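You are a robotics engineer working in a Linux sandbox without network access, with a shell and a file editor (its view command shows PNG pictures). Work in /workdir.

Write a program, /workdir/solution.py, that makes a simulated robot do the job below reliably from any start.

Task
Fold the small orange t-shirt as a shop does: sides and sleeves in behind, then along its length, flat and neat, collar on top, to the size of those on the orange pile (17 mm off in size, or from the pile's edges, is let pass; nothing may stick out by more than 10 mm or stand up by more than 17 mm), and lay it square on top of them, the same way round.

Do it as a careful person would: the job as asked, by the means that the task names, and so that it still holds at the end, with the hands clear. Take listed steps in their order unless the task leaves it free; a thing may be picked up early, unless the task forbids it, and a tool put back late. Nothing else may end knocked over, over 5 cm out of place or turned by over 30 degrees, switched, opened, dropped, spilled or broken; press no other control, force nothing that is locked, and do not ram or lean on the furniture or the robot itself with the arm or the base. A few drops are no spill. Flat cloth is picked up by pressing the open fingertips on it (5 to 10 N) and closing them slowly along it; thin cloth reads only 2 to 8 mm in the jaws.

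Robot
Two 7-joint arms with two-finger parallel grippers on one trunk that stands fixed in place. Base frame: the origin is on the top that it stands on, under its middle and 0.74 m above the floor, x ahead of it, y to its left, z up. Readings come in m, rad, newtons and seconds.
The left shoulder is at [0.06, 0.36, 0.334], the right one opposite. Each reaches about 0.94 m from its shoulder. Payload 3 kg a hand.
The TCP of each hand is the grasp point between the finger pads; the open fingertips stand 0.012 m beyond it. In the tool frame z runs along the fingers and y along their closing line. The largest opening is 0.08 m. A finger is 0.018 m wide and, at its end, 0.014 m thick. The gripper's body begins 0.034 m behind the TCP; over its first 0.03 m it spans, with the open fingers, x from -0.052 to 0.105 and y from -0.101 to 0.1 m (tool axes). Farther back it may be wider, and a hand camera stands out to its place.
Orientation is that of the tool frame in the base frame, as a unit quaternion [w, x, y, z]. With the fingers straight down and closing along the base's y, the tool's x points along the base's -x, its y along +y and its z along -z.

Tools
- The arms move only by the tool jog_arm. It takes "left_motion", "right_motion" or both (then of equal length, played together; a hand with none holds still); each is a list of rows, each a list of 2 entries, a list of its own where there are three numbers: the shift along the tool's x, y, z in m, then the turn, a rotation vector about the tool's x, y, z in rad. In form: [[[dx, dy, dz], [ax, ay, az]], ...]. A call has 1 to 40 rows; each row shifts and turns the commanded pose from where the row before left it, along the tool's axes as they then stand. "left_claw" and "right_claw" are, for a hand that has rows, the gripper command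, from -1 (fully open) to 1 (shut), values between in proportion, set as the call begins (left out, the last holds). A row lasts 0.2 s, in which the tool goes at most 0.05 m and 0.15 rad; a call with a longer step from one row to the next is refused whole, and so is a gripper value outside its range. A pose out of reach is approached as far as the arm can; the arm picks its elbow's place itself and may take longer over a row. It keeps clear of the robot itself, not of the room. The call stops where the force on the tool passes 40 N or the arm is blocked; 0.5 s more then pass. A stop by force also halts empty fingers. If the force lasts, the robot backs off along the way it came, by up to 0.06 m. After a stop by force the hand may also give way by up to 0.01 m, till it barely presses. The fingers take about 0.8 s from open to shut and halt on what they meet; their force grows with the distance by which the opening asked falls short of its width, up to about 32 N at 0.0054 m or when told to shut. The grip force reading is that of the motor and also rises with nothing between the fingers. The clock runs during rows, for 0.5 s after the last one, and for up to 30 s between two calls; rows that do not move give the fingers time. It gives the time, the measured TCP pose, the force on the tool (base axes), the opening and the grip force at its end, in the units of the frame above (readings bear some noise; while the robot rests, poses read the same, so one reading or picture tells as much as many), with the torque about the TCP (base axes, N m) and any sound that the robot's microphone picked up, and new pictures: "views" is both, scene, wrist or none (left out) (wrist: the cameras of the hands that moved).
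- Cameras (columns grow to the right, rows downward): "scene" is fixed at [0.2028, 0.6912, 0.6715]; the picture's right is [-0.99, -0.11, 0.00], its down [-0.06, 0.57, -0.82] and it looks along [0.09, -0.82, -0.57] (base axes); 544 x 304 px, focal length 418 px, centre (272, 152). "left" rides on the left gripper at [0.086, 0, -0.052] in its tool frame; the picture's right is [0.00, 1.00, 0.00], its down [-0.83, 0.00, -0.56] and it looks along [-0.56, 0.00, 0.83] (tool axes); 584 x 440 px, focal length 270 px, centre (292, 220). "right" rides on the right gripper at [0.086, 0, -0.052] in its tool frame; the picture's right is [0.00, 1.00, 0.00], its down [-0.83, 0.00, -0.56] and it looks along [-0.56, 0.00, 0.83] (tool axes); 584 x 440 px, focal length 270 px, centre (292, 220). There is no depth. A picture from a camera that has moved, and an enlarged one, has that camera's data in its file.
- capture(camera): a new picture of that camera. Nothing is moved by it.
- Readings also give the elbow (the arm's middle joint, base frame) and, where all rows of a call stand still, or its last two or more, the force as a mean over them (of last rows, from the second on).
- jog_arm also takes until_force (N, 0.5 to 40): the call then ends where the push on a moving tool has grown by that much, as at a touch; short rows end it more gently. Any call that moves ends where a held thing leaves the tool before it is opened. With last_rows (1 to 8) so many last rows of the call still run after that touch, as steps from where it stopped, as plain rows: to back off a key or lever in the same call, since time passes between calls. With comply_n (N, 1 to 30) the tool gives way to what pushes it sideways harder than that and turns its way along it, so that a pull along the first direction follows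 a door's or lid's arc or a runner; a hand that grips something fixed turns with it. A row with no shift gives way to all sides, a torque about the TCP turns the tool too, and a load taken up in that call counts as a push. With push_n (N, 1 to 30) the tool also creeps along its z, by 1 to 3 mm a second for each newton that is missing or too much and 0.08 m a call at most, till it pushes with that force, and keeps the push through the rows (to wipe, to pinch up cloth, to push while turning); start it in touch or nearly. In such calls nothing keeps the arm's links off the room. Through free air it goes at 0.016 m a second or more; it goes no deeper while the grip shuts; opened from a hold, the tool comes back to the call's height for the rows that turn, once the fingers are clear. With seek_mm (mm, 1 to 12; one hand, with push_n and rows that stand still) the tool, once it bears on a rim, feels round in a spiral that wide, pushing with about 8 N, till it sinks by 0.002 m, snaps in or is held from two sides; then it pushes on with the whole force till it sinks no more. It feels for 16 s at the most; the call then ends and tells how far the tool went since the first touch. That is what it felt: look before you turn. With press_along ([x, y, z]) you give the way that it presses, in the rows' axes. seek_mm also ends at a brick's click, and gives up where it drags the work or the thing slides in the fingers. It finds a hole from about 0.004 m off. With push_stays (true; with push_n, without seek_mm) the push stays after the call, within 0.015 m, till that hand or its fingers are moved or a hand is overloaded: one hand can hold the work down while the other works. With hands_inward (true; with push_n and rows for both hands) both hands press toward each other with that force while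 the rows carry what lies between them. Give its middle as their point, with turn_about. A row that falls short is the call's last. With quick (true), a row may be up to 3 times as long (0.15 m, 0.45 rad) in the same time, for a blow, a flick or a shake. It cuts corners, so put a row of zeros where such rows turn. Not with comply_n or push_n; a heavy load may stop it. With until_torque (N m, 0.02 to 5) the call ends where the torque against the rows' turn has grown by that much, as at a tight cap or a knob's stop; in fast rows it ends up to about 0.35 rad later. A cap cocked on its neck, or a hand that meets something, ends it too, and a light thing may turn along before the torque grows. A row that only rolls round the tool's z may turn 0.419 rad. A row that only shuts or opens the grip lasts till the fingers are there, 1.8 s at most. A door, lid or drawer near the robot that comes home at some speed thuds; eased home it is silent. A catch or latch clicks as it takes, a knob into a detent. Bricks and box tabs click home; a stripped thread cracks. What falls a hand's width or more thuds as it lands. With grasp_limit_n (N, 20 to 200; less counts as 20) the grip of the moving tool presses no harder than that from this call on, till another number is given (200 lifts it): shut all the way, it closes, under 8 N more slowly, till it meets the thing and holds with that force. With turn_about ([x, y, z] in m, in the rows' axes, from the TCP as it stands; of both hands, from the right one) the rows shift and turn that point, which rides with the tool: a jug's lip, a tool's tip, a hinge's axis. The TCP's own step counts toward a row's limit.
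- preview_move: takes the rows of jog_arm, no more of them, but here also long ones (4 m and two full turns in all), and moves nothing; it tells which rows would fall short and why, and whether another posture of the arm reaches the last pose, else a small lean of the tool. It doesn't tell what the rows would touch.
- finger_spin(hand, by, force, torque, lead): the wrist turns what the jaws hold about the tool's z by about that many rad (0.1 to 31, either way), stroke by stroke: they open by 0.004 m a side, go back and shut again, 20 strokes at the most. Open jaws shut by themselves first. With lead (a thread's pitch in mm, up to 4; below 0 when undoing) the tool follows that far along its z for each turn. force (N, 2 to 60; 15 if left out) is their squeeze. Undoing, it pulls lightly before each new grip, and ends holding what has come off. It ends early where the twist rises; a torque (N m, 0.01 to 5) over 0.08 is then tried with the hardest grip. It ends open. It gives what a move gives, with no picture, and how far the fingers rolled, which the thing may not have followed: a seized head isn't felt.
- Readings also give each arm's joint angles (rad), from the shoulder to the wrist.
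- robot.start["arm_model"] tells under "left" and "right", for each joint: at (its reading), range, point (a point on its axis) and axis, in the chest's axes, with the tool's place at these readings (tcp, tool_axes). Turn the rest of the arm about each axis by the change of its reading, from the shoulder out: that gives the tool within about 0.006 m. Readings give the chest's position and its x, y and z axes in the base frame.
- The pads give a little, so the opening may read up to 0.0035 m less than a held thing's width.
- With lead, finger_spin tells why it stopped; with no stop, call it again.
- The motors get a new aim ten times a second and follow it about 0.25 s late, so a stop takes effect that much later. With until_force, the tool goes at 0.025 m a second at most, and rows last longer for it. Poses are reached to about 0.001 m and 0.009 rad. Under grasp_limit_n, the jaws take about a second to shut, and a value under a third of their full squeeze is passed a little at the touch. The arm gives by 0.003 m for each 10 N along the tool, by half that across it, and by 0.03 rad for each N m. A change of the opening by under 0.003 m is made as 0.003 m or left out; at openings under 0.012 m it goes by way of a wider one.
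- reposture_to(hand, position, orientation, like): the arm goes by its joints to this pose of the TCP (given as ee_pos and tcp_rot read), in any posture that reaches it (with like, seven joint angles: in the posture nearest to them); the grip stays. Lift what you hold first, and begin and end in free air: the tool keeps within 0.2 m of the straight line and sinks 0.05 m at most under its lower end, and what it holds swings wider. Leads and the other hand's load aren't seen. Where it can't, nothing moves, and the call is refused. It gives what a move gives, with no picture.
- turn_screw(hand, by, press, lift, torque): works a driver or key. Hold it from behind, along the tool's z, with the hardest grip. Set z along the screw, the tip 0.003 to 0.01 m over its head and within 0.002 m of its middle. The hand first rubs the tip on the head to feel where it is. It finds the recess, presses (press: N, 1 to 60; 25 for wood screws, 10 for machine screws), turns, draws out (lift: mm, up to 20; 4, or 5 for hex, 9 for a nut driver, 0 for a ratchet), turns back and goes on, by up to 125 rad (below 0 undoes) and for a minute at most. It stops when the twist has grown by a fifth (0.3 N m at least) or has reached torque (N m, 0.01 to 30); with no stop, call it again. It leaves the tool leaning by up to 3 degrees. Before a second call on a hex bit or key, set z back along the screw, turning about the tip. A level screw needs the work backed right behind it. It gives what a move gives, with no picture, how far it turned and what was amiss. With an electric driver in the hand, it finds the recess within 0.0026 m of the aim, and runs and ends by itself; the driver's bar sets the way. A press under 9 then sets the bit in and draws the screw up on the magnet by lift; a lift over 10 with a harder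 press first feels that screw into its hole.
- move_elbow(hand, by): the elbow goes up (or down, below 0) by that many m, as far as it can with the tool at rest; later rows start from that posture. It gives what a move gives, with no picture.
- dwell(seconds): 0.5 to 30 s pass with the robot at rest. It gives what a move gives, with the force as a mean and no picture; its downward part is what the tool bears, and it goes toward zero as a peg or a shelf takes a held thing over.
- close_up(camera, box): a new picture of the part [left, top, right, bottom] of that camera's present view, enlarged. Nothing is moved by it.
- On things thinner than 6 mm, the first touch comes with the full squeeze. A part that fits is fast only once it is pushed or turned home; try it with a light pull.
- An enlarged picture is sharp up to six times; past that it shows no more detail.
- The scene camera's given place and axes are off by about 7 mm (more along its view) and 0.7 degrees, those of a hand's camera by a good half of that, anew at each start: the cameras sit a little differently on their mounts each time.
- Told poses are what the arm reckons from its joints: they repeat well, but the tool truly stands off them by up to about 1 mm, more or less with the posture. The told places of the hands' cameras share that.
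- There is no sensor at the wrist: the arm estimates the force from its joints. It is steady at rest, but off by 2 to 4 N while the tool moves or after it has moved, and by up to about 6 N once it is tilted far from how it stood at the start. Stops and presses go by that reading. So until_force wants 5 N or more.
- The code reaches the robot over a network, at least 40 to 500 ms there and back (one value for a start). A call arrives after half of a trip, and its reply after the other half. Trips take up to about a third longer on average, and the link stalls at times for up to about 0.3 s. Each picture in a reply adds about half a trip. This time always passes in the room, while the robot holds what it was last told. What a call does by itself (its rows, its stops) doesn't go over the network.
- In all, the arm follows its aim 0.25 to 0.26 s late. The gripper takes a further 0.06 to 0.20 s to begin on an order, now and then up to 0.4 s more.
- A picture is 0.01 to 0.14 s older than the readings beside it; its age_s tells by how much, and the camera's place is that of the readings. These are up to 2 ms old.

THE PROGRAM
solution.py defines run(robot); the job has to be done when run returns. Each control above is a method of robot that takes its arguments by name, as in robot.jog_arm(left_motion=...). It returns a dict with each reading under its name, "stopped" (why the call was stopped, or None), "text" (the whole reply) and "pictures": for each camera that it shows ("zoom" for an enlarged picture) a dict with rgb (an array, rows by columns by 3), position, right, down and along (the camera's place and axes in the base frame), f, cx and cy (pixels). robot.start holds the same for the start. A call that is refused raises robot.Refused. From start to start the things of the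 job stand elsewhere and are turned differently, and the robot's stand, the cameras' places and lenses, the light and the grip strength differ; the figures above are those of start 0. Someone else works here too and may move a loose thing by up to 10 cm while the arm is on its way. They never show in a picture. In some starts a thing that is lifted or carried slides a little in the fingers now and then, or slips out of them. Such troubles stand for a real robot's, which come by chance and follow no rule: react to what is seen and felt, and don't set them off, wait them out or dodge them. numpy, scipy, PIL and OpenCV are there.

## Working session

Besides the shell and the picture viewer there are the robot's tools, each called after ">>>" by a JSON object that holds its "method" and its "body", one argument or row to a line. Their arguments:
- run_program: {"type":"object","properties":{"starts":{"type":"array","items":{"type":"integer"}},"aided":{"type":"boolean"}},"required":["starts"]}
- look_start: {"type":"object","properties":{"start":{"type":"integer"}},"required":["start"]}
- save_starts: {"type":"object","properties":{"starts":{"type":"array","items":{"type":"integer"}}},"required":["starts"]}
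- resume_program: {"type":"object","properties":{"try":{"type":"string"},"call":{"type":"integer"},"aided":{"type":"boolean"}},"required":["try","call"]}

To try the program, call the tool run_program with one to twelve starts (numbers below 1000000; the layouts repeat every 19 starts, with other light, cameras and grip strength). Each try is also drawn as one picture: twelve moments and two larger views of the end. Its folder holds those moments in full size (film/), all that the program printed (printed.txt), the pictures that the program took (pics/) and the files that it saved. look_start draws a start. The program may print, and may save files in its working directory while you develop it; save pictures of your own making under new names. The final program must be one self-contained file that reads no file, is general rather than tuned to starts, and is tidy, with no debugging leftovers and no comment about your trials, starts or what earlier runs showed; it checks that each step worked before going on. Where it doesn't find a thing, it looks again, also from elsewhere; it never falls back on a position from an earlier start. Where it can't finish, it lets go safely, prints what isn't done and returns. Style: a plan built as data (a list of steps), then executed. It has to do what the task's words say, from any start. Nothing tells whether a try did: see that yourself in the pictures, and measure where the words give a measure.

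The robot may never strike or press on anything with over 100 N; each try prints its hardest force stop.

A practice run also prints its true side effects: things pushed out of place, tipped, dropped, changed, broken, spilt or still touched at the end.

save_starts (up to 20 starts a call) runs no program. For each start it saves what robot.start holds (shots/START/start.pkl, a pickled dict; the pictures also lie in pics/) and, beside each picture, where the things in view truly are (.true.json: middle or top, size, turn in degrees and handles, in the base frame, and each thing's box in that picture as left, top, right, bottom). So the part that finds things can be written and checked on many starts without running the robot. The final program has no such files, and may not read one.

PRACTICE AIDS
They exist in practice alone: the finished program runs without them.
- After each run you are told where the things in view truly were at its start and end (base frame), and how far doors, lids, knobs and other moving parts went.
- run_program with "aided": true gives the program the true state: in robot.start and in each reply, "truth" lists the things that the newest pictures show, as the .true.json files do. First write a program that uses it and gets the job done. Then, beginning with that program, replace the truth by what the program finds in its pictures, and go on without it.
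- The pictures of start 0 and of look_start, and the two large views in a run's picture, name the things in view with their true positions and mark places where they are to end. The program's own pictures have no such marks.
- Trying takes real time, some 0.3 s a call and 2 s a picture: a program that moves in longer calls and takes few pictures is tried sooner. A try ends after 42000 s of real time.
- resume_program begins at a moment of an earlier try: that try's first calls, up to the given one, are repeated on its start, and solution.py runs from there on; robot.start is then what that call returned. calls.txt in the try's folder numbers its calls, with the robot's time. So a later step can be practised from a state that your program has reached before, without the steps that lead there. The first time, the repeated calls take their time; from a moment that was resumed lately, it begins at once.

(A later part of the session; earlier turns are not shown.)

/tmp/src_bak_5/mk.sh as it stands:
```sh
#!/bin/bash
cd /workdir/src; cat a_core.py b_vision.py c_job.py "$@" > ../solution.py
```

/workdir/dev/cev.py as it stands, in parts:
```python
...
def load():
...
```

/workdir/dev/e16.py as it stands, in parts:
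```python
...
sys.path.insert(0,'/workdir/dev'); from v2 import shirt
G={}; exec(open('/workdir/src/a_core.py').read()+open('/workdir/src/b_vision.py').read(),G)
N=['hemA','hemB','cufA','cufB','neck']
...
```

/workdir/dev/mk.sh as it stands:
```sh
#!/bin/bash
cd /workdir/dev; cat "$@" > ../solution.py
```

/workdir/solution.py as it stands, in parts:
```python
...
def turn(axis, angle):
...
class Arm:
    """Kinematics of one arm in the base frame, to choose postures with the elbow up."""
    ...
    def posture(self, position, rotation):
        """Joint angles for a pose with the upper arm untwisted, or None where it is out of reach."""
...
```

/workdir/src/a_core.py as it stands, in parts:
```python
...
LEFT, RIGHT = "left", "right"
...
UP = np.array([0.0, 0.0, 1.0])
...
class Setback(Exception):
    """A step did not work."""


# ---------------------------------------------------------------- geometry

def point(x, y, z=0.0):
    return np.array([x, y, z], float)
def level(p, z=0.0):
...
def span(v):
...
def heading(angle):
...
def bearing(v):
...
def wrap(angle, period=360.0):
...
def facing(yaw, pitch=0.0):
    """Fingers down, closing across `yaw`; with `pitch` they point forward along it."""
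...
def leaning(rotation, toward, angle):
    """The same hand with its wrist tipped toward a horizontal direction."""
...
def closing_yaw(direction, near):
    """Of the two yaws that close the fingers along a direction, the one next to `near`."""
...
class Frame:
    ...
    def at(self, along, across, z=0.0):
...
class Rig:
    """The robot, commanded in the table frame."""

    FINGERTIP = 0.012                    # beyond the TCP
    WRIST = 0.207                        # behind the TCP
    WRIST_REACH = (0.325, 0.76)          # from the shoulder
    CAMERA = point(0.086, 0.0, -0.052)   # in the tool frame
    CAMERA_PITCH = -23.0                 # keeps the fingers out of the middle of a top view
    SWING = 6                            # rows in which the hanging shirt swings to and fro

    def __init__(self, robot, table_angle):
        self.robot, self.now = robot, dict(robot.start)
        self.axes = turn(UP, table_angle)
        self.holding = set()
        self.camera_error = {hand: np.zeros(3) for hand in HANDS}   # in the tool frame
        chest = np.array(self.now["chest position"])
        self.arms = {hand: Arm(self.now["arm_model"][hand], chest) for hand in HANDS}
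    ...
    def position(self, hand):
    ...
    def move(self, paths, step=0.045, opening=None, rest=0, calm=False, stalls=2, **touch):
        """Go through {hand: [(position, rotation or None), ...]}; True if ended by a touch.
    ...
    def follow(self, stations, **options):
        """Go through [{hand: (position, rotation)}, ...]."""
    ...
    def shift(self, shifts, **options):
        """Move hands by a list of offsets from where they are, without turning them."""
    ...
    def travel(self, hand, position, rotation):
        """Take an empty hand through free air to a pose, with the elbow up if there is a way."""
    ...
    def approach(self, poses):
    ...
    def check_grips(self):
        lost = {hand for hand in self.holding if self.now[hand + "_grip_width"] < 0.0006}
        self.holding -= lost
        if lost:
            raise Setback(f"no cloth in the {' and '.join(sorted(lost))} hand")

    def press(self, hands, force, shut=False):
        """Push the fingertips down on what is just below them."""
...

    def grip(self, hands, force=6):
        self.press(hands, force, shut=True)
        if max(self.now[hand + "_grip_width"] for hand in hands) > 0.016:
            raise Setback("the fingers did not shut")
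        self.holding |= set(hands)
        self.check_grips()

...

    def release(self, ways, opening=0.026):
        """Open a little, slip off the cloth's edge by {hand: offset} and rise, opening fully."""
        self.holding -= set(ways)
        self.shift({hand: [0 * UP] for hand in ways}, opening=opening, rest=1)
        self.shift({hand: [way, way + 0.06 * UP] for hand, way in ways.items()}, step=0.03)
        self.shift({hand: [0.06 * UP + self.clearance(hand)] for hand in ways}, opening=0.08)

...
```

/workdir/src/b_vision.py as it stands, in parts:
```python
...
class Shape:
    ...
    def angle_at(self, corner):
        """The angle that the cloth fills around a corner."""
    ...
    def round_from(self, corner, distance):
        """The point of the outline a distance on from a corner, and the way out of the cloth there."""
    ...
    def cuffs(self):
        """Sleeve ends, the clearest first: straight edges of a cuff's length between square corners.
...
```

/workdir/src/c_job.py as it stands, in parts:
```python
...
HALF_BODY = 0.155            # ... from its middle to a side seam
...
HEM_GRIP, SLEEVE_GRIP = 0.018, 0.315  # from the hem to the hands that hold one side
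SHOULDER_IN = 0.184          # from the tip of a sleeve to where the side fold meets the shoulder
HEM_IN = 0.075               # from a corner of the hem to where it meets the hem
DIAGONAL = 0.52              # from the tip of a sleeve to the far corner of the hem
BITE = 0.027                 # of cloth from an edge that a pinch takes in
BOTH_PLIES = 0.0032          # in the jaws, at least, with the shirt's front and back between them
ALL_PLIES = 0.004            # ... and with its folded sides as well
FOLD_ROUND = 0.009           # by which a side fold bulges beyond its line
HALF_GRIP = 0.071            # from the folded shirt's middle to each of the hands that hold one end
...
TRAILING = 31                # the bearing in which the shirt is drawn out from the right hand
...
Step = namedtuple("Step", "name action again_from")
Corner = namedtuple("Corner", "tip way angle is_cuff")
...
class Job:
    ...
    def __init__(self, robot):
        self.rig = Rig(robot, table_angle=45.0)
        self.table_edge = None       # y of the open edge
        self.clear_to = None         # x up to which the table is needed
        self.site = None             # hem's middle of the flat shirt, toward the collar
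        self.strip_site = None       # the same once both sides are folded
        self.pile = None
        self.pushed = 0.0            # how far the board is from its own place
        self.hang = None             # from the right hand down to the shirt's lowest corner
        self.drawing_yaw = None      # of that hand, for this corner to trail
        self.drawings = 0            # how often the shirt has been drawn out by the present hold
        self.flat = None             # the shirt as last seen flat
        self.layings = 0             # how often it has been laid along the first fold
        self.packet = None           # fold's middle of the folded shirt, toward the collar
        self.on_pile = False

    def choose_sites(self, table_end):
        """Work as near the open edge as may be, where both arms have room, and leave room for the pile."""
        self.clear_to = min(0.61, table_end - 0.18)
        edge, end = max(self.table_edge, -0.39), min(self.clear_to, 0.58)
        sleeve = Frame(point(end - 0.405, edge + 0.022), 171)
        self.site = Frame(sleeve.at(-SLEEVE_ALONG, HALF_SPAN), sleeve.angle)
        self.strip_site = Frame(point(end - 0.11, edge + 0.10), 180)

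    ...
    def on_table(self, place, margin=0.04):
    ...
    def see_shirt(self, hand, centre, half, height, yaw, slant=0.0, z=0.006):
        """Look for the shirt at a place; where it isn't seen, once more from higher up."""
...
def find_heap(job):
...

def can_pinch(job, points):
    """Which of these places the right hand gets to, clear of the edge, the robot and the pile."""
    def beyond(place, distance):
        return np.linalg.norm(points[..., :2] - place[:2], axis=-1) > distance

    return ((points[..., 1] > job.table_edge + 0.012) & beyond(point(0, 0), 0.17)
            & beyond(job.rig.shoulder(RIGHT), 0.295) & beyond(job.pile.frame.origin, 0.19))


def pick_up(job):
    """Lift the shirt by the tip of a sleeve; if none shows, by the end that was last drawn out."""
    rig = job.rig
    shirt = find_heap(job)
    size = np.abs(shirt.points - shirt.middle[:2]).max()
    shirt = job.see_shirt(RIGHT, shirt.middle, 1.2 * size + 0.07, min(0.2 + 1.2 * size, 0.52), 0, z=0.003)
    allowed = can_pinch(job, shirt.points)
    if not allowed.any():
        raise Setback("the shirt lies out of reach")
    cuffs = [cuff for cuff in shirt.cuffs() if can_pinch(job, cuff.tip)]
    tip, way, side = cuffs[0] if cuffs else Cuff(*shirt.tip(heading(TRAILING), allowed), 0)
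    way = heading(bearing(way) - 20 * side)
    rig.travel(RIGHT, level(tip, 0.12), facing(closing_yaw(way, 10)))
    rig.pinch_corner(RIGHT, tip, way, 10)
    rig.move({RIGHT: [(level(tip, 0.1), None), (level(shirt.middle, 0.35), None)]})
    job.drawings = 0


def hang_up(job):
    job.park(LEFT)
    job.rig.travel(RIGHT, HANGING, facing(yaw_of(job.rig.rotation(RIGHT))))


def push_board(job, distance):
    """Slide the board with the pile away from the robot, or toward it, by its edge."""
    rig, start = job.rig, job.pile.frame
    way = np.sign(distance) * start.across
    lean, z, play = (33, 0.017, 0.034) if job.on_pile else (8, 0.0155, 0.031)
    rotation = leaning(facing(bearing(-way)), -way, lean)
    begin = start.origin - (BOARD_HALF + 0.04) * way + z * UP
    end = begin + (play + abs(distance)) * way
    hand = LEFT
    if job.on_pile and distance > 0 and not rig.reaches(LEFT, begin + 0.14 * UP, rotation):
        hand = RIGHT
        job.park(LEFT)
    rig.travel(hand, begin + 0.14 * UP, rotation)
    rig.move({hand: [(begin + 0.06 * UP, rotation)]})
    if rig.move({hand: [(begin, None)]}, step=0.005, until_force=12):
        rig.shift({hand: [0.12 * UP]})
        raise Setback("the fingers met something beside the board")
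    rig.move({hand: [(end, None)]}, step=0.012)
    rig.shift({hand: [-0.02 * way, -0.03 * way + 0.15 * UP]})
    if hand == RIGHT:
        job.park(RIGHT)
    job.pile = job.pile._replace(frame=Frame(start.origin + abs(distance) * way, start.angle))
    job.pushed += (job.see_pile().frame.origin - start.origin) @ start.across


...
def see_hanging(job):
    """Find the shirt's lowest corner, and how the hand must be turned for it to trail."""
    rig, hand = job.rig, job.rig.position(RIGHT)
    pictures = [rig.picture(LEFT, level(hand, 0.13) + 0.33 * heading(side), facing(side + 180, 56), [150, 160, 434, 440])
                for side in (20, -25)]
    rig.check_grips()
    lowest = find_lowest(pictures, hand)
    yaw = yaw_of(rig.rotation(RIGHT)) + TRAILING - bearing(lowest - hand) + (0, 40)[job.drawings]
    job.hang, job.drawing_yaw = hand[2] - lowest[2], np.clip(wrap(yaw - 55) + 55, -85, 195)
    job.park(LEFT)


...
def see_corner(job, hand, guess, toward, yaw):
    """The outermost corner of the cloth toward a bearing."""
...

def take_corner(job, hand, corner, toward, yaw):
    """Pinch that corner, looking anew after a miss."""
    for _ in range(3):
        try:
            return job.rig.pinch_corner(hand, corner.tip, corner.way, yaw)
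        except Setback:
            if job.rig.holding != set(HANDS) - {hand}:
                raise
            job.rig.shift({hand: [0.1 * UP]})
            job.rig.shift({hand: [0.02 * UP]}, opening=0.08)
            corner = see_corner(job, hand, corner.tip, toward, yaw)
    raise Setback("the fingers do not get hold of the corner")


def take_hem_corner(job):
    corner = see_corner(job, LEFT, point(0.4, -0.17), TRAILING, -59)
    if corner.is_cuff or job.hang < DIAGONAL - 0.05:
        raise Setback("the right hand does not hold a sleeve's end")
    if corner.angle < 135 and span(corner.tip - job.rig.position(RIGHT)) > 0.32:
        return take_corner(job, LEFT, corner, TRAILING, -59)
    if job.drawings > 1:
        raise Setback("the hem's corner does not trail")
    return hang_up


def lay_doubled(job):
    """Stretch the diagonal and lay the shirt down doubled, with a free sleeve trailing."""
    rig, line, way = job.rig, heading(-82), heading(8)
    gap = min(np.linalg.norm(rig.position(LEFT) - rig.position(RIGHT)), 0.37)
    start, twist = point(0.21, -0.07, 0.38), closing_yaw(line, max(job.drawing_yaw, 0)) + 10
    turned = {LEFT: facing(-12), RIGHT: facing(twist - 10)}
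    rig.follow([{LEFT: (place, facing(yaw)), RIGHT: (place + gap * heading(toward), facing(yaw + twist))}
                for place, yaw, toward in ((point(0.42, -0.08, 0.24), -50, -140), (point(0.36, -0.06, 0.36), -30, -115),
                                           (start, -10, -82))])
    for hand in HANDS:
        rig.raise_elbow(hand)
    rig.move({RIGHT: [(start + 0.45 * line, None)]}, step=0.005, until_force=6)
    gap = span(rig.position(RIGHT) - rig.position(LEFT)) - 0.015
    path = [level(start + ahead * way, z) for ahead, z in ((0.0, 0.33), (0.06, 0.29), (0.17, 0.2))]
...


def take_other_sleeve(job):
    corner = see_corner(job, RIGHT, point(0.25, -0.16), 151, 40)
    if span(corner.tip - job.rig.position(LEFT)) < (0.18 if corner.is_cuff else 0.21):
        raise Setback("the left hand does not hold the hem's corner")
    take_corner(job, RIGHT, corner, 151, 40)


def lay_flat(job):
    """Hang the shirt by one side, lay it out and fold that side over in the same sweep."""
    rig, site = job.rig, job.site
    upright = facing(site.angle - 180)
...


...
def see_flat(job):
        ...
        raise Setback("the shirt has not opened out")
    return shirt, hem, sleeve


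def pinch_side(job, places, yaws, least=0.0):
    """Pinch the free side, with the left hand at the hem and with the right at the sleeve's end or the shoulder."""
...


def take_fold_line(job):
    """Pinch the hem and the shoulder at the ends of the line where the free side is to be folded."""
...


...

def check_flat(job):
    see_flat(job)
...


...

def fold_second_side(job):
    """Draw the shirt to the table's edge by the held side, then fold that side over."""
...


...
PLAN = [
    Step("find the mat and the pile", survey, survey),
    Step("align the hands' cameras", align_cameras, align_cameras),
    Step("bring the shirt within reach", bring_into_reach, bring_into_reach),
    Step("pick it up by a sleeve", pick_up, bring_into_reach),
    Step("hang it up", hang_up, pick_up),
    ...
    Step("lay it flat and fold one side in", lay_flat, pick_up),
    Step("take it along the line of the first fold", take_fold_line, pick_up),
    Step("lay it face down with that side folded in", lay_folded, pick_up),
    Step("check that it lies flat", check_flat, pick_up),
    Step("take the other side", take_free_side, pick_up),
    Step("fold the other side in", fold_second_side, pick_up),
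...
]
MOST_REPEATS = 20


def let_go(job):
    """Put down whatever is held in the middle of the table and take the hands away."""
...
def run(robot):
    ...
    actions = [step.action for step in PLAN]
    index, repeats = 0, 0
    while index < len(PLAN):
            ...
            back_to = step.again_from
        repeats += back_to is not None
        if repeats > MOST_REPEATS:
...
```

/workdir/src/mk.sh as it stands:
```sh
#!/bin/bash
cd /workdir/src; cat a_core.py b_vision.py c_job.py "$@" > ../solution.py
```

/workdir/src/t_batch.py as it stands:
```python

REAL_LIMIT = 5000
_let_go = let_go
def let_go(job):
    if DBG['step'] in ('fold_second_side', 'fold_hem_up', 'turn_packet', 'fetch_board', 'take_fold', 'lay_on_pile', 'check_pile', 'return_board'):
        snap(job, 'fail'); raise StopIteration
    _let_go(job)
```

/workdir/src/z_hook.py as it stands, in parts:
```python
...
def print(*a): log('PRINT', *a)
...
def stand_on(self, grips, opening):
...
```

```bash
cd /workdir; python3 - <<'EOF'
import re
def sub(path, old, new, cnt=1):
    s=open(path).read()
    assert s.count(old)>=1, (path, old[:60])
    assert cnt!=1 or s.count(old)==1, (path, old[:60], s.count(old))
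    open(path,'w').write(s.replace(old,new))
def between(path, a, b, new):
    s=open(path).read(); i=s.index(a); j=s.index(b,i); open(path,'w').write(s[:i]+new+s[j:])
A,C='src/a_core.py','src/c_job.py'
sub(A,'''    """A step did not work."""
''','''    """A step did not work."""


class Miss(Setback):
    """A pinch got no cloth and was let go on the spot, so that the step can be tried again."""
''')
sub(A,'''    SWING = 6  ''','''    NO_CLOTH = 0.0006                    # an opening under this
    SWING = 6  ''')
sub(A,'''_grip_width"] < 0.0006}''','''_grip_width"] < self.NO_CLOTH}''')
between(A,'    def grip(self, hands','    def release(','''    def take_hold(self, hands):
        """Check that the shut fingers hold cloth; if those of one hand don't, all let go again."""
        if not all(self.NO_CLOTH < self.now[hand + "_grip_width"] < 0.016 for hand in hands):
            self.release({hand: 0 * UP for hand in hands}, opening=0.036)
            raise Miss("the fingers did not get hold of the cloth")
        self.holding |= set(hands)

    def pinch(self, grips, opening=0.04, least=NO_CLOTH):
        """A hand that gets less than `least` of cloth between its fingers pinches once more, harder."""
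        self.stand_on(grips, opening)
        self.press(grips, 6, shut=True)
        thin = [hand for hand in grips if self.now[hand + "_grip_width"] < least]
        if thin:
            self.shift({hand: [0 * UP] for hand in thin}, opening=opening + 0.006, rest=1)
            self.press(thin, 10)
            self.press(thin, 10, shut=True)
        self.take_hold(grips)

    def pinch_corner(self, hand, tip, way, yaw):
        """Pinch a corner that points along `way`; on thick cloth, tip the outer finger down."""
        self.stand_on({hand: (tip - 0.007 * way, facing(yaw))}, 0.036)
        if self.position(hand)[2] > 0.018:
            outward = 0.003 if self.position(hand)[2] < 0.0194 else 0.008
            place = self.position(hand) + outward * way + 0.002 * UP
            self.move({hand: [(place, leaning(self.rotation(hand), way, 10))]})
            self.press([hand], 8)
        self.press([hand], 8, shut=True)
        self.take_hold([hand])

''')
sub(C,'''DIAGONAL = 0.52              # from the tip of a sleeve to the far corner of the hem
''','''DIAGONAL = 0.52              # from the tip of a sleeve to the far corner of the hem
LEAST_HANG = 0.487           # of the shirt that is held by one of these
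''')
sub(C,'''HEM_IN = 0.075               # from a corner of the hem to where it meets the hem
''','')
sub(C,'''        self.hang = None     ''','''        self.lead = None             # the corner to pick up next if no sleeve's end shows
        self.by_cuff = False         # whether the shirt was picked up by a sleeve's end that showed
        self.hang = None     ''')
sub(C,'''        self.clear_to = min(0.61, table_end - 0.18)
        edge, end = max(self.table_edge, -0.39), min(self.clear_to, 0.58)
''','''        self.clear_to = min(0.58, table_end - 0.18)
        edge, end = max(self.table_edge, -0.39), self.clear_to
''')
between(C,'def can_pinch(','def hang_up(','''def can_pinch(job, points):
    """Which of these places the right hand gets to, clear of the edge, the robot and the pile."""
    def beyond(place, distance):
        return np.linalg.norm(points[..., :2] - place[:2], axis=-1) > distance

    shoulder = job.rig.shoulder(RIGHT)
    return ((points[..., 1] > job.table_edge + 0.012) & beyond(point(0, 0), 0.17)
            & beyond(shoulder, 0.295) & ~beyond(shoulder, 0.73) & beyond(job.pile.frame.origin, 0.19))


def choose_corner(job, shirt):
    """The tip of a sleeve if one shows; else the corner last noted, or the one farthest out."""
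    allowed = can_pinch(job, shirt.points)
    if not allowed.any():
        raise Setback("the shirt lies out of reach")
    for tip, way, side in shirt.cuffs():
        if can_pinch(job, tip):
            return Corner(tip, heading(bearing(way) - 20 * side), 90, True)
    if job.lead is not None:
        near = allowed & (np.linalg.norm(shirt.points - job.lead.tip[:2], axis=1) < 0.035)
        if near.any():
            return job.lead._replace(tip=shirt.tip(job.lead.way, near)[0])
    offsets = shirt.points[allowed] - shirt.middle[:2]
    tip, way = shirt.tip(heading(bearing(max(offsets, key=span))), allowed)
    return Corner(tip, way, shirt.angle_at(tip), False)


def pick_up(job):
    """Lift the shirt by one corner with the right hand."""
    rig = job.rig
    shirt = find_heap(job)
    centre = point(min(shirt.middle[0], 0.3), shirt.middle[1])
    size = np.abs(shirt.points - centre[:2]).max()
    shirt = job.see_shirt(RIGHT, centre, 1.2 * size + 0.07, min(0.2 + 1.2 * size, 0.52), 0, z=0.003)
    job.lead = tip, way, _, job.by_cuff = choose_corner(job, shirt)
    yaw = max(closing_yaw(way, -15), -82)
    rig.travel(RIGHT, level(tip, 0.12), facing(yaw))
    rig.pinch_corner(RIGHT, tip, way, yaw)
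    job.lead, job.drawings = None, 0
    rig.move({RIGHT: [(level(tip, 0.1), None), (level(shirt.middle, 0.35), None)]})


''')
sub(C,'''    lean, z, play = (33, 0.017, 0.034) if job.on_pile else (8, 0.0155, 0.031)
    rotation = leaning(facing(bearing(-way)), -way, lean)
''','''    yaw, lean, z, play = (bearing(-way), 33, 0.017, 0.034) if job.on_pile else (start.angle + 90, 8, 0.0155, 0.031)
    rotation = leaning(facing(yaw), -way, lean)
''')
sub(C,'np.clip(wrap(yaw - 55) + 55, -85, 195)','np.clip(wrap(yaw - 105) + 105, -75, 195)')
between(C,'def take_corner(','def lay_doubled(','''def take_hem_corner(job):
    """Pinch the trailing corner. Where that is a sleeve's end, the shirt is to be picked up by it instead."""
    corner = see_corner(job, LEFT, point(0.4, -0.17), TRAILING, -59)
    gap = span(corner.tip - job.rig.position(RIGHT))
    if job.hang > LEAST_HANG and (corner.angle > 135 or gap < 0.32) and job.drawings == 1:
        return hang_up
    if gap < 0.27 or corner.is_cuff and not (job.by_cuff and job.hang > LEAST_HANG):
        job.lead = corner
        raise Setback("the right hand does not hold a sleeve's end")
    job.rig.pinch_corner(LEFT, corner.tip, corner.way, closing_yaw(corner.way, -59))


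''')
between(C,'def take_other_sleeve(','def lay_flat(','''def take_other_sleeve(job):
    """Pinch the trailing sleeve. Where the left hand holds something else, the shirt is to be picked up by it anew."""
    corner = see_corner(job, RIGHT, point(0.25, -0.16), 151, 40)
    if job.hang < LEAST_HANG or span(corner.tip - job.rig.position(LEFT)) < 0.2:
        job.lead = corner
        raise Setback("the left hand does not hold the hem's corner")
    job.rig.pinch_corner(RIGHT, corner.tip, corner.way, closing_yaw(corner.way, 40))


''')
between(C,'def pinch_side(','def fold_second_side(','''def pinch_side(job, place, yaw):
    """Pinch the free side: with the left hand at the hem's corner, with the right at a place."""
    frame = job.flat.frame
    grips = {LEFT: (job.on_table(frame.at(*job.flat.hem_corner + (HEM_GRIP, 0.007)), 0.008), facing(frame.angle + 180)),
             RIGHT: (job.on_table(place, 0.008), facing(frame.angle + yaw))}
    job.rig.approach({hand: (place + 0.12 * UP, rotation) for hand, (place, rotation) in grips.items()})
    job.rig.pinch(grips)


def take_shoulder(job):
    """Pinch the hem's corner, and the shoulder where the free side is to be folded."""
    shirt, sleeve = see_flat(job)
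    if not job.flat.fault:
        return take_free_side
    pinch_side(job, shirt.round_from(sleeve, -SHOULDER_IN)[0] - 0.014 * job.flat.frame.along, 0)


def lay_folded(job):
    """Hang the shirt taut by that side and lay it on its other face, with the side folded on top."""
    rig, site, edge = job.rig, job.site, job.half_strip
    hem_end = 2 * edge - 2 * FOLD_ROUND - (HALF_BODY - BITE)

    def station(hem, shoulder, along=0.392):
        """By each hand's place across the shirt, its height and its lean."""
        return {hand: (site.at(along, across, z), leaning(facing(site.angle + yaw), -site.across, lean))
                for hand, along, yaw, (across, z, lean) in ((LEFT, HEM_GRIP, -180, hem), (RIGHT, along, 0, shoulder))}

    lift = [((edge - 0.22, 0.14, 0), (edge - 0.2, 0.12, 0), 0.375), ((edge - 0.2, 0.34, 0), (edge - 0.2, 0.3, 0)),
            ((edge - 0.3, 0.45, 0), (edge - 0.3, 0.41, 0)), ((edge - 0.47, 0.45, 0), (edge - 0.47, 0.41, 0))]
    sweep = [((edge - 0.47, 0.43, 0), (edge - 0.47, 0.39, 0)), ((edge - 0.40, 0.39, 0), (edge - 0.41, 0.35, 0)),
             ((edge - 0.255, 0.29, 0), (edge - 0.28, 0.26, 8)), ((edge - 0.115, 0.185, 0), (edge - 0.15, 0.16, 18)),
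             ((edge - 0.025, 0.115, 0), (edge - 0.06, 0.085, 22)), ((edge + 0.008, 0.082, 0), (edge - 0.018, 0.05, 22)),
             ((edge + 0.013, 0.05, 0), (edge - 0.004, 0.034, 22)), ((edge - 0.007, 0.045, 3), (edge - 0.004, 0.03, 22)),
             ((hem_end + 0.01, 0.033, 6), (edge - 0.009, 0.024, 22), 0.39), ((hem_end, 0.024, 8), (edge - 0.012, 0.022, 22), 0.388)]
    rig.follow([station(*row) for row in lift], step=0.04, rest=4)
    rig.follow([station(*row) for row in sweep], step=0.03)
    rig.release({LEFT: -0.02 * site.across, RIGHT: 0.012 * site.along})
    job.layings += 1


def take_free_side(job):
    """Check that the shirt lies flat and face down, and pinch the hem's corner and the sleeve of the other side."""
    see_flat(job)
    frame, _, sleeve, fault = job.flat
    if fault and job.layings >= 3:
        raise Setback(fault)
    if fault:
        return take_shoulder
    pinch_side(job, frame.at(*sleeve + (-0.006, 0.008)), 180)


''')
sub(C,'    return shirt, hem, sleeve\n','    return shirt, sleeve\n')
sub(C,'''BOTH_PLIES = 0.0032          # in the jaws, at least, with the shirt's front and back between them
ALL_PLIES = 0.004            # ... and with its folded sides as well
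''','''ALL_PLIES = 0.004            # in the jaws, at least, with the shirt and its folded side between them
''')
sub(C,'''    Step("take it along the line of the first fold", take_fold_line, pick_up),''','''    Step("take it by the hem and the shoulder", take_shoulder, pick_up),''')
sub(C,'''    Step("check that it lies flat", check_flat, pick_up),
''','')
sub(C,'MOST_REPEATS = 20\n','MOST_REPEATS = 30\nMOST_MISSES = 3              # in one step, before it is given up\n')
between(C,'    index, repeats = 0, 0','        repeats += back_to','''    index, repeats, misses = 0, 0, 0
    while index < len(PLAN):
        step = PLAN[index]
        try:
            back_to, misses = step.action(job), 0
        except Setback as setback:
            print(f"Could not {step.name}: {setback}.")
            back_to, misses = step.action, misses + 1
            if misses == MOST_MISSES or not isinstance(setback, Miss):
                let_go(job)
                back_to, misses = step.again_from, 0
''')
EOF
grep -n "grip(" src/*.py | grep -v "^src/[tx]"; sed -i 's/check_flat/take_free_side/; s/take_fold_line/take_shoulder/' dev/mock.py; src/mk.sh z_hook.py; timeout 550 python3 dev/mock.py 0 2 3 7 18 | cut -c1-220 | head -70
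```

```text
  elbow left lay_doubled [-0.24 -1.47  0.79  2.59  0.83  1.86  0.77] [ 1.08 -0.86  0.    2.68 -0.    1.32  1.7 ]
0 t=444
    ('pick_up', 'rlim') (-0.706, 33, [0.14, -0.19, 0.22], [3.57, 0.53, -2.37, 2.81, 0.38, 0.69, -1.08])
    ('hang_up', 'rlim') (-0.645, 34, [0.19, -0.17, 0.35], [3.51, 0.58, -2.45, 2.49, 0.29, 1.04, -1.08])
    ('lay_flat', 'rpole') (0.001, 78, [0.23, 0.04, 0.15], [1.7, 0.26, -0.26, 2.31, 1.07, 0.43, -0.13])
    ('fold_hem_up', 'arms') (0.002, 106, [0.54, -0.32, 0.03], [0.74, 1.05, 0.01, 1.22, -0.01, 0.88, -1.6])
    ('turn_packet', 'arms') (0.002, 118, [0.28, -0.29, 0.08], [0.35, 0.37, 0.41, 2.4, -0.35, 0.43, -1.41])
    ('take_fold', 'arms') (0.0, 136, [0.19, -0.12, 0.04], [1.23, 0.35, -0.05, 2.53, -0.3, 0.33, 0.69])
    ('lay_on_pile', 'arms') (0.0, 139, [0.19, -0.14, 0.05], [1.12, 0.32, 0.02, 2.57, -0.23, 0.28, 0.58])
  elbow left lay_doubled [-0.24 -1.47  0.79  2.59  0.83  1.86  0.78] [ 1.08 -0.86  0.    2.68  0.    1.32  1.7 ]
2 t=440
    ('fold_hem_up', 'arms') (0.002, 283, [0.54, -0.36, 0.03], [0.69, 1.05, 0.02, 1.2, -0.02, 0.88, -1.65])
    ('turn_packet', 'arms') (0.002, 295, [0.28, -0.29, 0.08], [0.34, 0.37, 0.41, 2.4, -0.36, 0.43, -1.41])
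    ('take_fold', 'arms') (0.0, 313, [0.19, -0.12, 0.04], [1.23, 0.35, -0.05, 2.53, -0.3, 0.33, 0.69])
    ('lay_on_pile', 'arms') (0.001, 316, [0.19, -0.14, 0.05], [1.12, 0.32, 0.02, 2.57, -0.23, 0.28, 0.59])
  elbow left lay_doubled [-0.25 -1.49  0.79  2.58  0.83  1.88  0.76] [ 1.08 -0.86  0.    2.68  0.    1.32  1.7 ]
3 t=431
    ('fold_hem_up', 'arms') (0.002, 482, [0.54, -0.36, 0.03], [0.69, 1.05, 0.02, 1.2, -0.02, 0.88, -1.65])
    ('turn_packet', 'arms') (0.002, 494, [0.28, -0.29, 0.08], [0.34, 0.37, 0.41, 2.4, -0.36, 0.43, -1.41])
    ('take_fold', 'arms') (0.0, 512, [0.19, -0.12, 0.04], [1.23, 0.35, -0.05, 2.53, -0.3, 0.33, 0.69])
    ('lay_on_pile', 'arms') (0.001, 515, [0.19, -0.14, 0.05], [1.12, 0.32, 0.02, 2.57, -0.23, 0.28, 0.58])
  elbow left lay_doubled [-0.25 -1.49  0.79  2.58  0.83  1.88  0.76] [ 1.08 -0.86  0.    2.68  0.    1.32  1.7 ]
  no IK return_board right [ 0.43  -0.12   0.167]
7 t=464
    ('lay_flat', 'rpole') (-0.003, 641, [0.23, 0.05, 0.15], [1.7, 0.27, -0.25, 2.29, 1.07, 0.43, -0.11])
    ('fold_hem_up', 'arms') (0.002, 668, [0.46, -0.31, 0.02], [0.75, 0.86, 0.01, 1.58, -0.01, 0.81, -1.59])
    ('turn_packet', 'arms') (0.002, 678, [0.17, -0.24, 0.07], [0.94, 0.14, -0.01, 2.76, 0.0, 0.24, 0.14])
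    ('take_fold', 'arms') (0.0, 699, [0.19, -0.12, 0.04], [1.23, 0.35, -0.05, 2.53, -0.3, 0.33, 0.69])
    ('lay_on_pile', 'arms') (0.001, 702, [0.19, -0.14, 0.05], [1.12, 0.32, 0.02, 2.57, -0.23, 0.28, 0.58])
  elbow left lay_doubled [-0.24 -1.47  0.79  2.58  0.83  1.86  0.78] [ 1.08 -0.86  0.    2.68 -0.    1.32  1.7 ]
18 t=473
    ('pick_up', 'rlim') (-0.698, 801, [0.14, -0.19, 0.22], [3.56, 0.54, -2.36, 2.81, 0.39, 0.7, -1.09])
    ('hang_up', 'rlim') (-0.636, 802, [0.19, -0.17, 0.35], [3.5, 0.58, -2.44, 2.49, 0.29, 1.05, -1.08])
    ('fold_hem_up', 'arms') (0.002, 874, [0.54, -0.36, 0.03], [0.69, 1.05, 0.02, 1.2, -0.02, 0.88, -1.65])
    ('turn_packet', 'arms') (0.002, 886, [0.28, -0.29, 0.08], [0.34, 0.37, 0.41, 2.4, -0.36, 0.43, -1.41])
    ('take_fold', 'arms') (0.0, 904, [0.19, -0.12, 0.04], [1.23, 0.35, -0.05, 2.53, -0.3, 0.33, 0.69])
    ('lay_on_pile', 'arms') (0.001, 907, [0.19, -0.14, 0.05], [1.12, 0.32, 0.02, 2.57, -0.23, 0.28, 0.58])
```

```bash
cd /workdir; rm -f /tmp/mock/poses.txt; python3 dev/mock.py 0 >/dev/null; grep -E "pick_up|hang_up" /tmp/mock/poses.txt | sed 's/L \[.*R \[/R [/' | cut -c1-140; rm /tmp/mock/poses.txt;  python3 dev/mock.py 7 >/dev/null; grep -E "return_board" /tmp/mock/poses.txt | cut -c1-250; cat > /tmp/q.py <<'EOF'
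import pickle,numpy as np
G={}; exec(open('/workdir/solution.py').read(),G); globals().update(G)
s=pickle.load(open('/workdir/shots/7/start.pkl','rb'))
a=Arm(s['arm_model']['right'],np.array(s['chest position'])); print(a.low,a.high)
AX=turn(UP,45)
for y in (-0.08,-0.12,-0.16,-0.2):
  for z in (0.157,0.017):
    R=leaning(facing(180),heading(180),33); print(y,z,a.posture(AX@point(0.43,y,z),AX@R))
EOF
python3 /tmp/q.py; cat dev/tab.py | cut -c1-200
```

```text
23 pick_up reposture_to R [ 0.299 -0.2    0.438] [0.95 0.14 0.   1.57 0.06 1.83 0.16] w 0.08 F [0 0 0]
24 pick_up close_up R [ 0.299 -0.2    0.438] [0.95 0.14 0.   1.57 0.06 1.83 0.16] w 0.08 F [0 0 0]
25 pick_up reposture_to R [ 0.251 -0.174  0.236] [1.01 0.14 0.   2.11 0.09 1.29 0.18] w 0.08 F [0 0 0]
26 pick_up close_up R [ 0.251 -0.174  0.236] [1.01 0.14 0.   2.11 0.09 1.29 0.18] w 0.08 F [0 0 0]
27 pick_up reposture_to R [ 0.093 -0.201  0.12 ] [ 1.09 -0.17  0.    2.94  0.    0.42 -0.84] w 0.08 F [0 0 0]
28 pick_up jog_arm R [ 0.1   -0.204  0.07 ] [ 1.08  0.06 -0.01  2.94  0.    0.15 -0.85] w 0.036 F [0 0 0]
29 pick_up jog_arm R [ 0.1   -0.204  0.019] [ 1.08  0.29  0.    2.89  0.01 -0.04 -0.86] w 0.036 F [0 0 0]
30 pick_up jog_arm R [ 0.1   -0.204  0.019] [ 1.08  0.29  0.    2.89  0.01 -0.04 -0.86] w 0.036 F [0 0 0]
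31 pick_up jog_arm R [ 0.097 -0.203  0.021] [ 1.56  0.33 -0.36  2.93  0.05 -0.16 -0.77] w 0.036 F [0 0 0]
32 pick_up jog_arm R [ 0.097 -0.203  0.021] [ 1.56  0.33 -0.36  2.93  0.05 -0.16 -0.77] w 0.036 F [0 0 0]
33 pick_up jog_arm R [ 0.097 -0.203  0.021] [ 1.56  0.33 -0.36  2.93  0.05 -0.16 -0.77] w 0.004 F [0 0 0]
34 pick_up jog_arm R [ 0.191 -0.174  0.35 ] [ 3.51  0.58 -2.45  2.49  0.29  1.04 -1.08] w 0.004 F [0 0 0]
35 hang_up reposture_to R [ 0.15 -0.28  0.63] [ 0.83 -0.48  0.    1.77  0.    1.85 -1.1 ] w 0.004 F [0 0 0]
184 return_board reposture_to L [0.62 0.08 0.32] [-0.4  -0.62  0.    2.69  0.    1.07 -0.14] w 0.08 F [0 0 0] R [ 0.03 -0.6   0.3 ] [-0.11 -0.45  0.    2.62 -0.    0.97 -0.55] w 0.08 F [0 0 0]
185 return_board jog_arm L [0.62 0.08 0.32] [-0.4  -0.62  0.    2.69  0.    1.07 -0.14] w 0.08 F [0 0 0] R [ 0.43  -0.12   0.167] [ 0.9   0.47  0.15  2.16 -0.01 -0.09 -0.11] w 0.08 F [0 0 0]
187 return_board reposture_to L [0.62 0.08 0.32] [-0.4  -0.62  0.    2.69  0.    1.07 -0.14] w 0.08 F [0 0 0] R [ 0.03 -0.6   0.3 ] [-0.11 -0.45  0.    2.62 -0.    0.97 -0.55] w 0.08 F [0 0 0]
188 return_board reposture_to L [ 0.645 -0.081  0.259] [-0.13  0.03  0.    2.18  0.13  1.31  0.26] w 0.08 F [0 0 0] R [ 0.03 -0.6   0.3 ] [-0.11 -0.45  0.    2.62 -0.    0.97 -0.55] w 0.08 F [0 0 0]
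189 return_board close_up L [ 0.645 -0.081  0.259] [-0.13  0.03  0.    2.18  0.13  1.31  0.26] w 0.08 F [0 0 0] R [ 0.03 -0.6   0.3 ] [-0.11 -0.45  0.    2.62 -0.    0.97 -0.55] w 0.08 F [0 0 0]
190 return_board reposture_to L [0.62 0.08 0.32] [-0.4  -0.62  0.    2.69  0.    1.07 -0.14] w 0.08 F [0 0 0] R [ 0.03 -0.6   0.3 ] [-0.11 -0.45  0.    2.62 -0.    0.97 -0.55] w 0.08 F [0 0 0]
191 return_board reposture_to L [0.62 0.08 0.32] [-0.4  -0.62  0.    2.69  0.    1.07 -0.14] w 0.08 F [0 0 0] R [ 0.443 -0.012  0.157] [ 1.22  0.59  0.    1.79 -0.91  0.5  -1.62] w 0.08 F [0 0 0]
192 return_board jog_arm L [0.62 0.08 0.32] [-0.4  -0.62  0.    2.69  0.    1.07 -0.14] w 0.08 F [0 0 0] R [ 0.443 -0.012  0.077] [ 1.26  0.76 -0.07  1.73 -1.01  0.41 -1.48] w 0.08 F [0 0 0]
193 return_board jog_arm L [0.62 0.08 0.32] [-0.4  -0.62  0.    2.69  0.    1.07 -0.14] w 0.08 F [0 0 0] R [ 0.443 -0.012  0.017] [ 1.29  0.89 -0.11  1.65 -1.06  0.35 -1.39] w 0.08 F [0 0 0]
194 return_board jog_arm L [0.62 0.08 0.32] [-0.4  -0.62  0.    2.69  0.    1.07 -0.14] w 0.08 F [0 0 0] R [ 0.547 -0.048  0.017] [ 1.1   1.11  0.01  1.25 -0.89  0.45 -1.74] w 0.08 F [0 0 0]
195 return_board jog_arm L [0.62 0.08 0.32] [-0.4  -0.62  0.    2.69  0.    1.07 -0.14] w 0.08 F [0 0 0] R [ 0.519 -0.038  0.167] [ 1.09  0.74  0.08  1.53 -0.84  0.56 -1.81] w 0.08 F [0 0 0]
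196 return_board reposture_to L [0.62 0.08 0.32] [-0.4  -0.62  0.    2.69  0.    1.07 -0.14] w 0.08 F [0 0 0] R [ 0.03 -0.6   0.3 ] [-0.11 -0.45  0.    2.62 -0.    0.97 -0.55] w 0.08 F [0 0 0]
197 return_board reposture_to L [ 0.717 -0.106  0.259] [-0.18  0.24  0.    1.9   0.11  1.39  0.24] w 0.08 F [0 0 0] R [ 0.03 -0.6   0.3 ] [-0.11 -0.45  0.    2.62 -0.    0.97 -0.55] w 0.08 F [0 0 0]
198 return_board close_up L [ 0.717 -0.106  0.259] [-0.18  0.24  0.    1.9   0.11  1.39  0.24] w 0.08 F [0 0 0] R [ 0.03 -0.6   0.3 ] [-0.11 -0.45  0.    2.62 -0.    0.97 -0.55] w 0.08 F [0 0 0]
199 return_board reposture_to L [0.62 0.08 0.32] [-0.4  -0.62  0.    2.69  0.    1.07 -0.14] w 0.08 F [0 0 0] R [ 0.03 -0.6   0.3 ] [-0.11 -0.45  0.    2.62 -0.    0.97 -0.55] w 0.08 F [0 0 0]
TAB=[([0.178, 0.033], [0.441, 0.303], 55.0), ([0.265, 0.038], [0.524, 0.274], 50.0), ([0.333, 0.108], [0.664, 0.365], 22.0), ([0.41, 0.063], [0.586, 0.225], 36.0), ([0.325, 0.08], [0.545, 0.306], 68.0
```

```bash
cd /workdir; sed -i 's/^REAL_LIMIT = .*/REAL_LIMIT = 4200/' src/t_batch.py; src/mk.sh z_hook.py t_batch.py; python3 -m pyflakes solution.py 2>/dev/null | head
```

```text
(no output)
```

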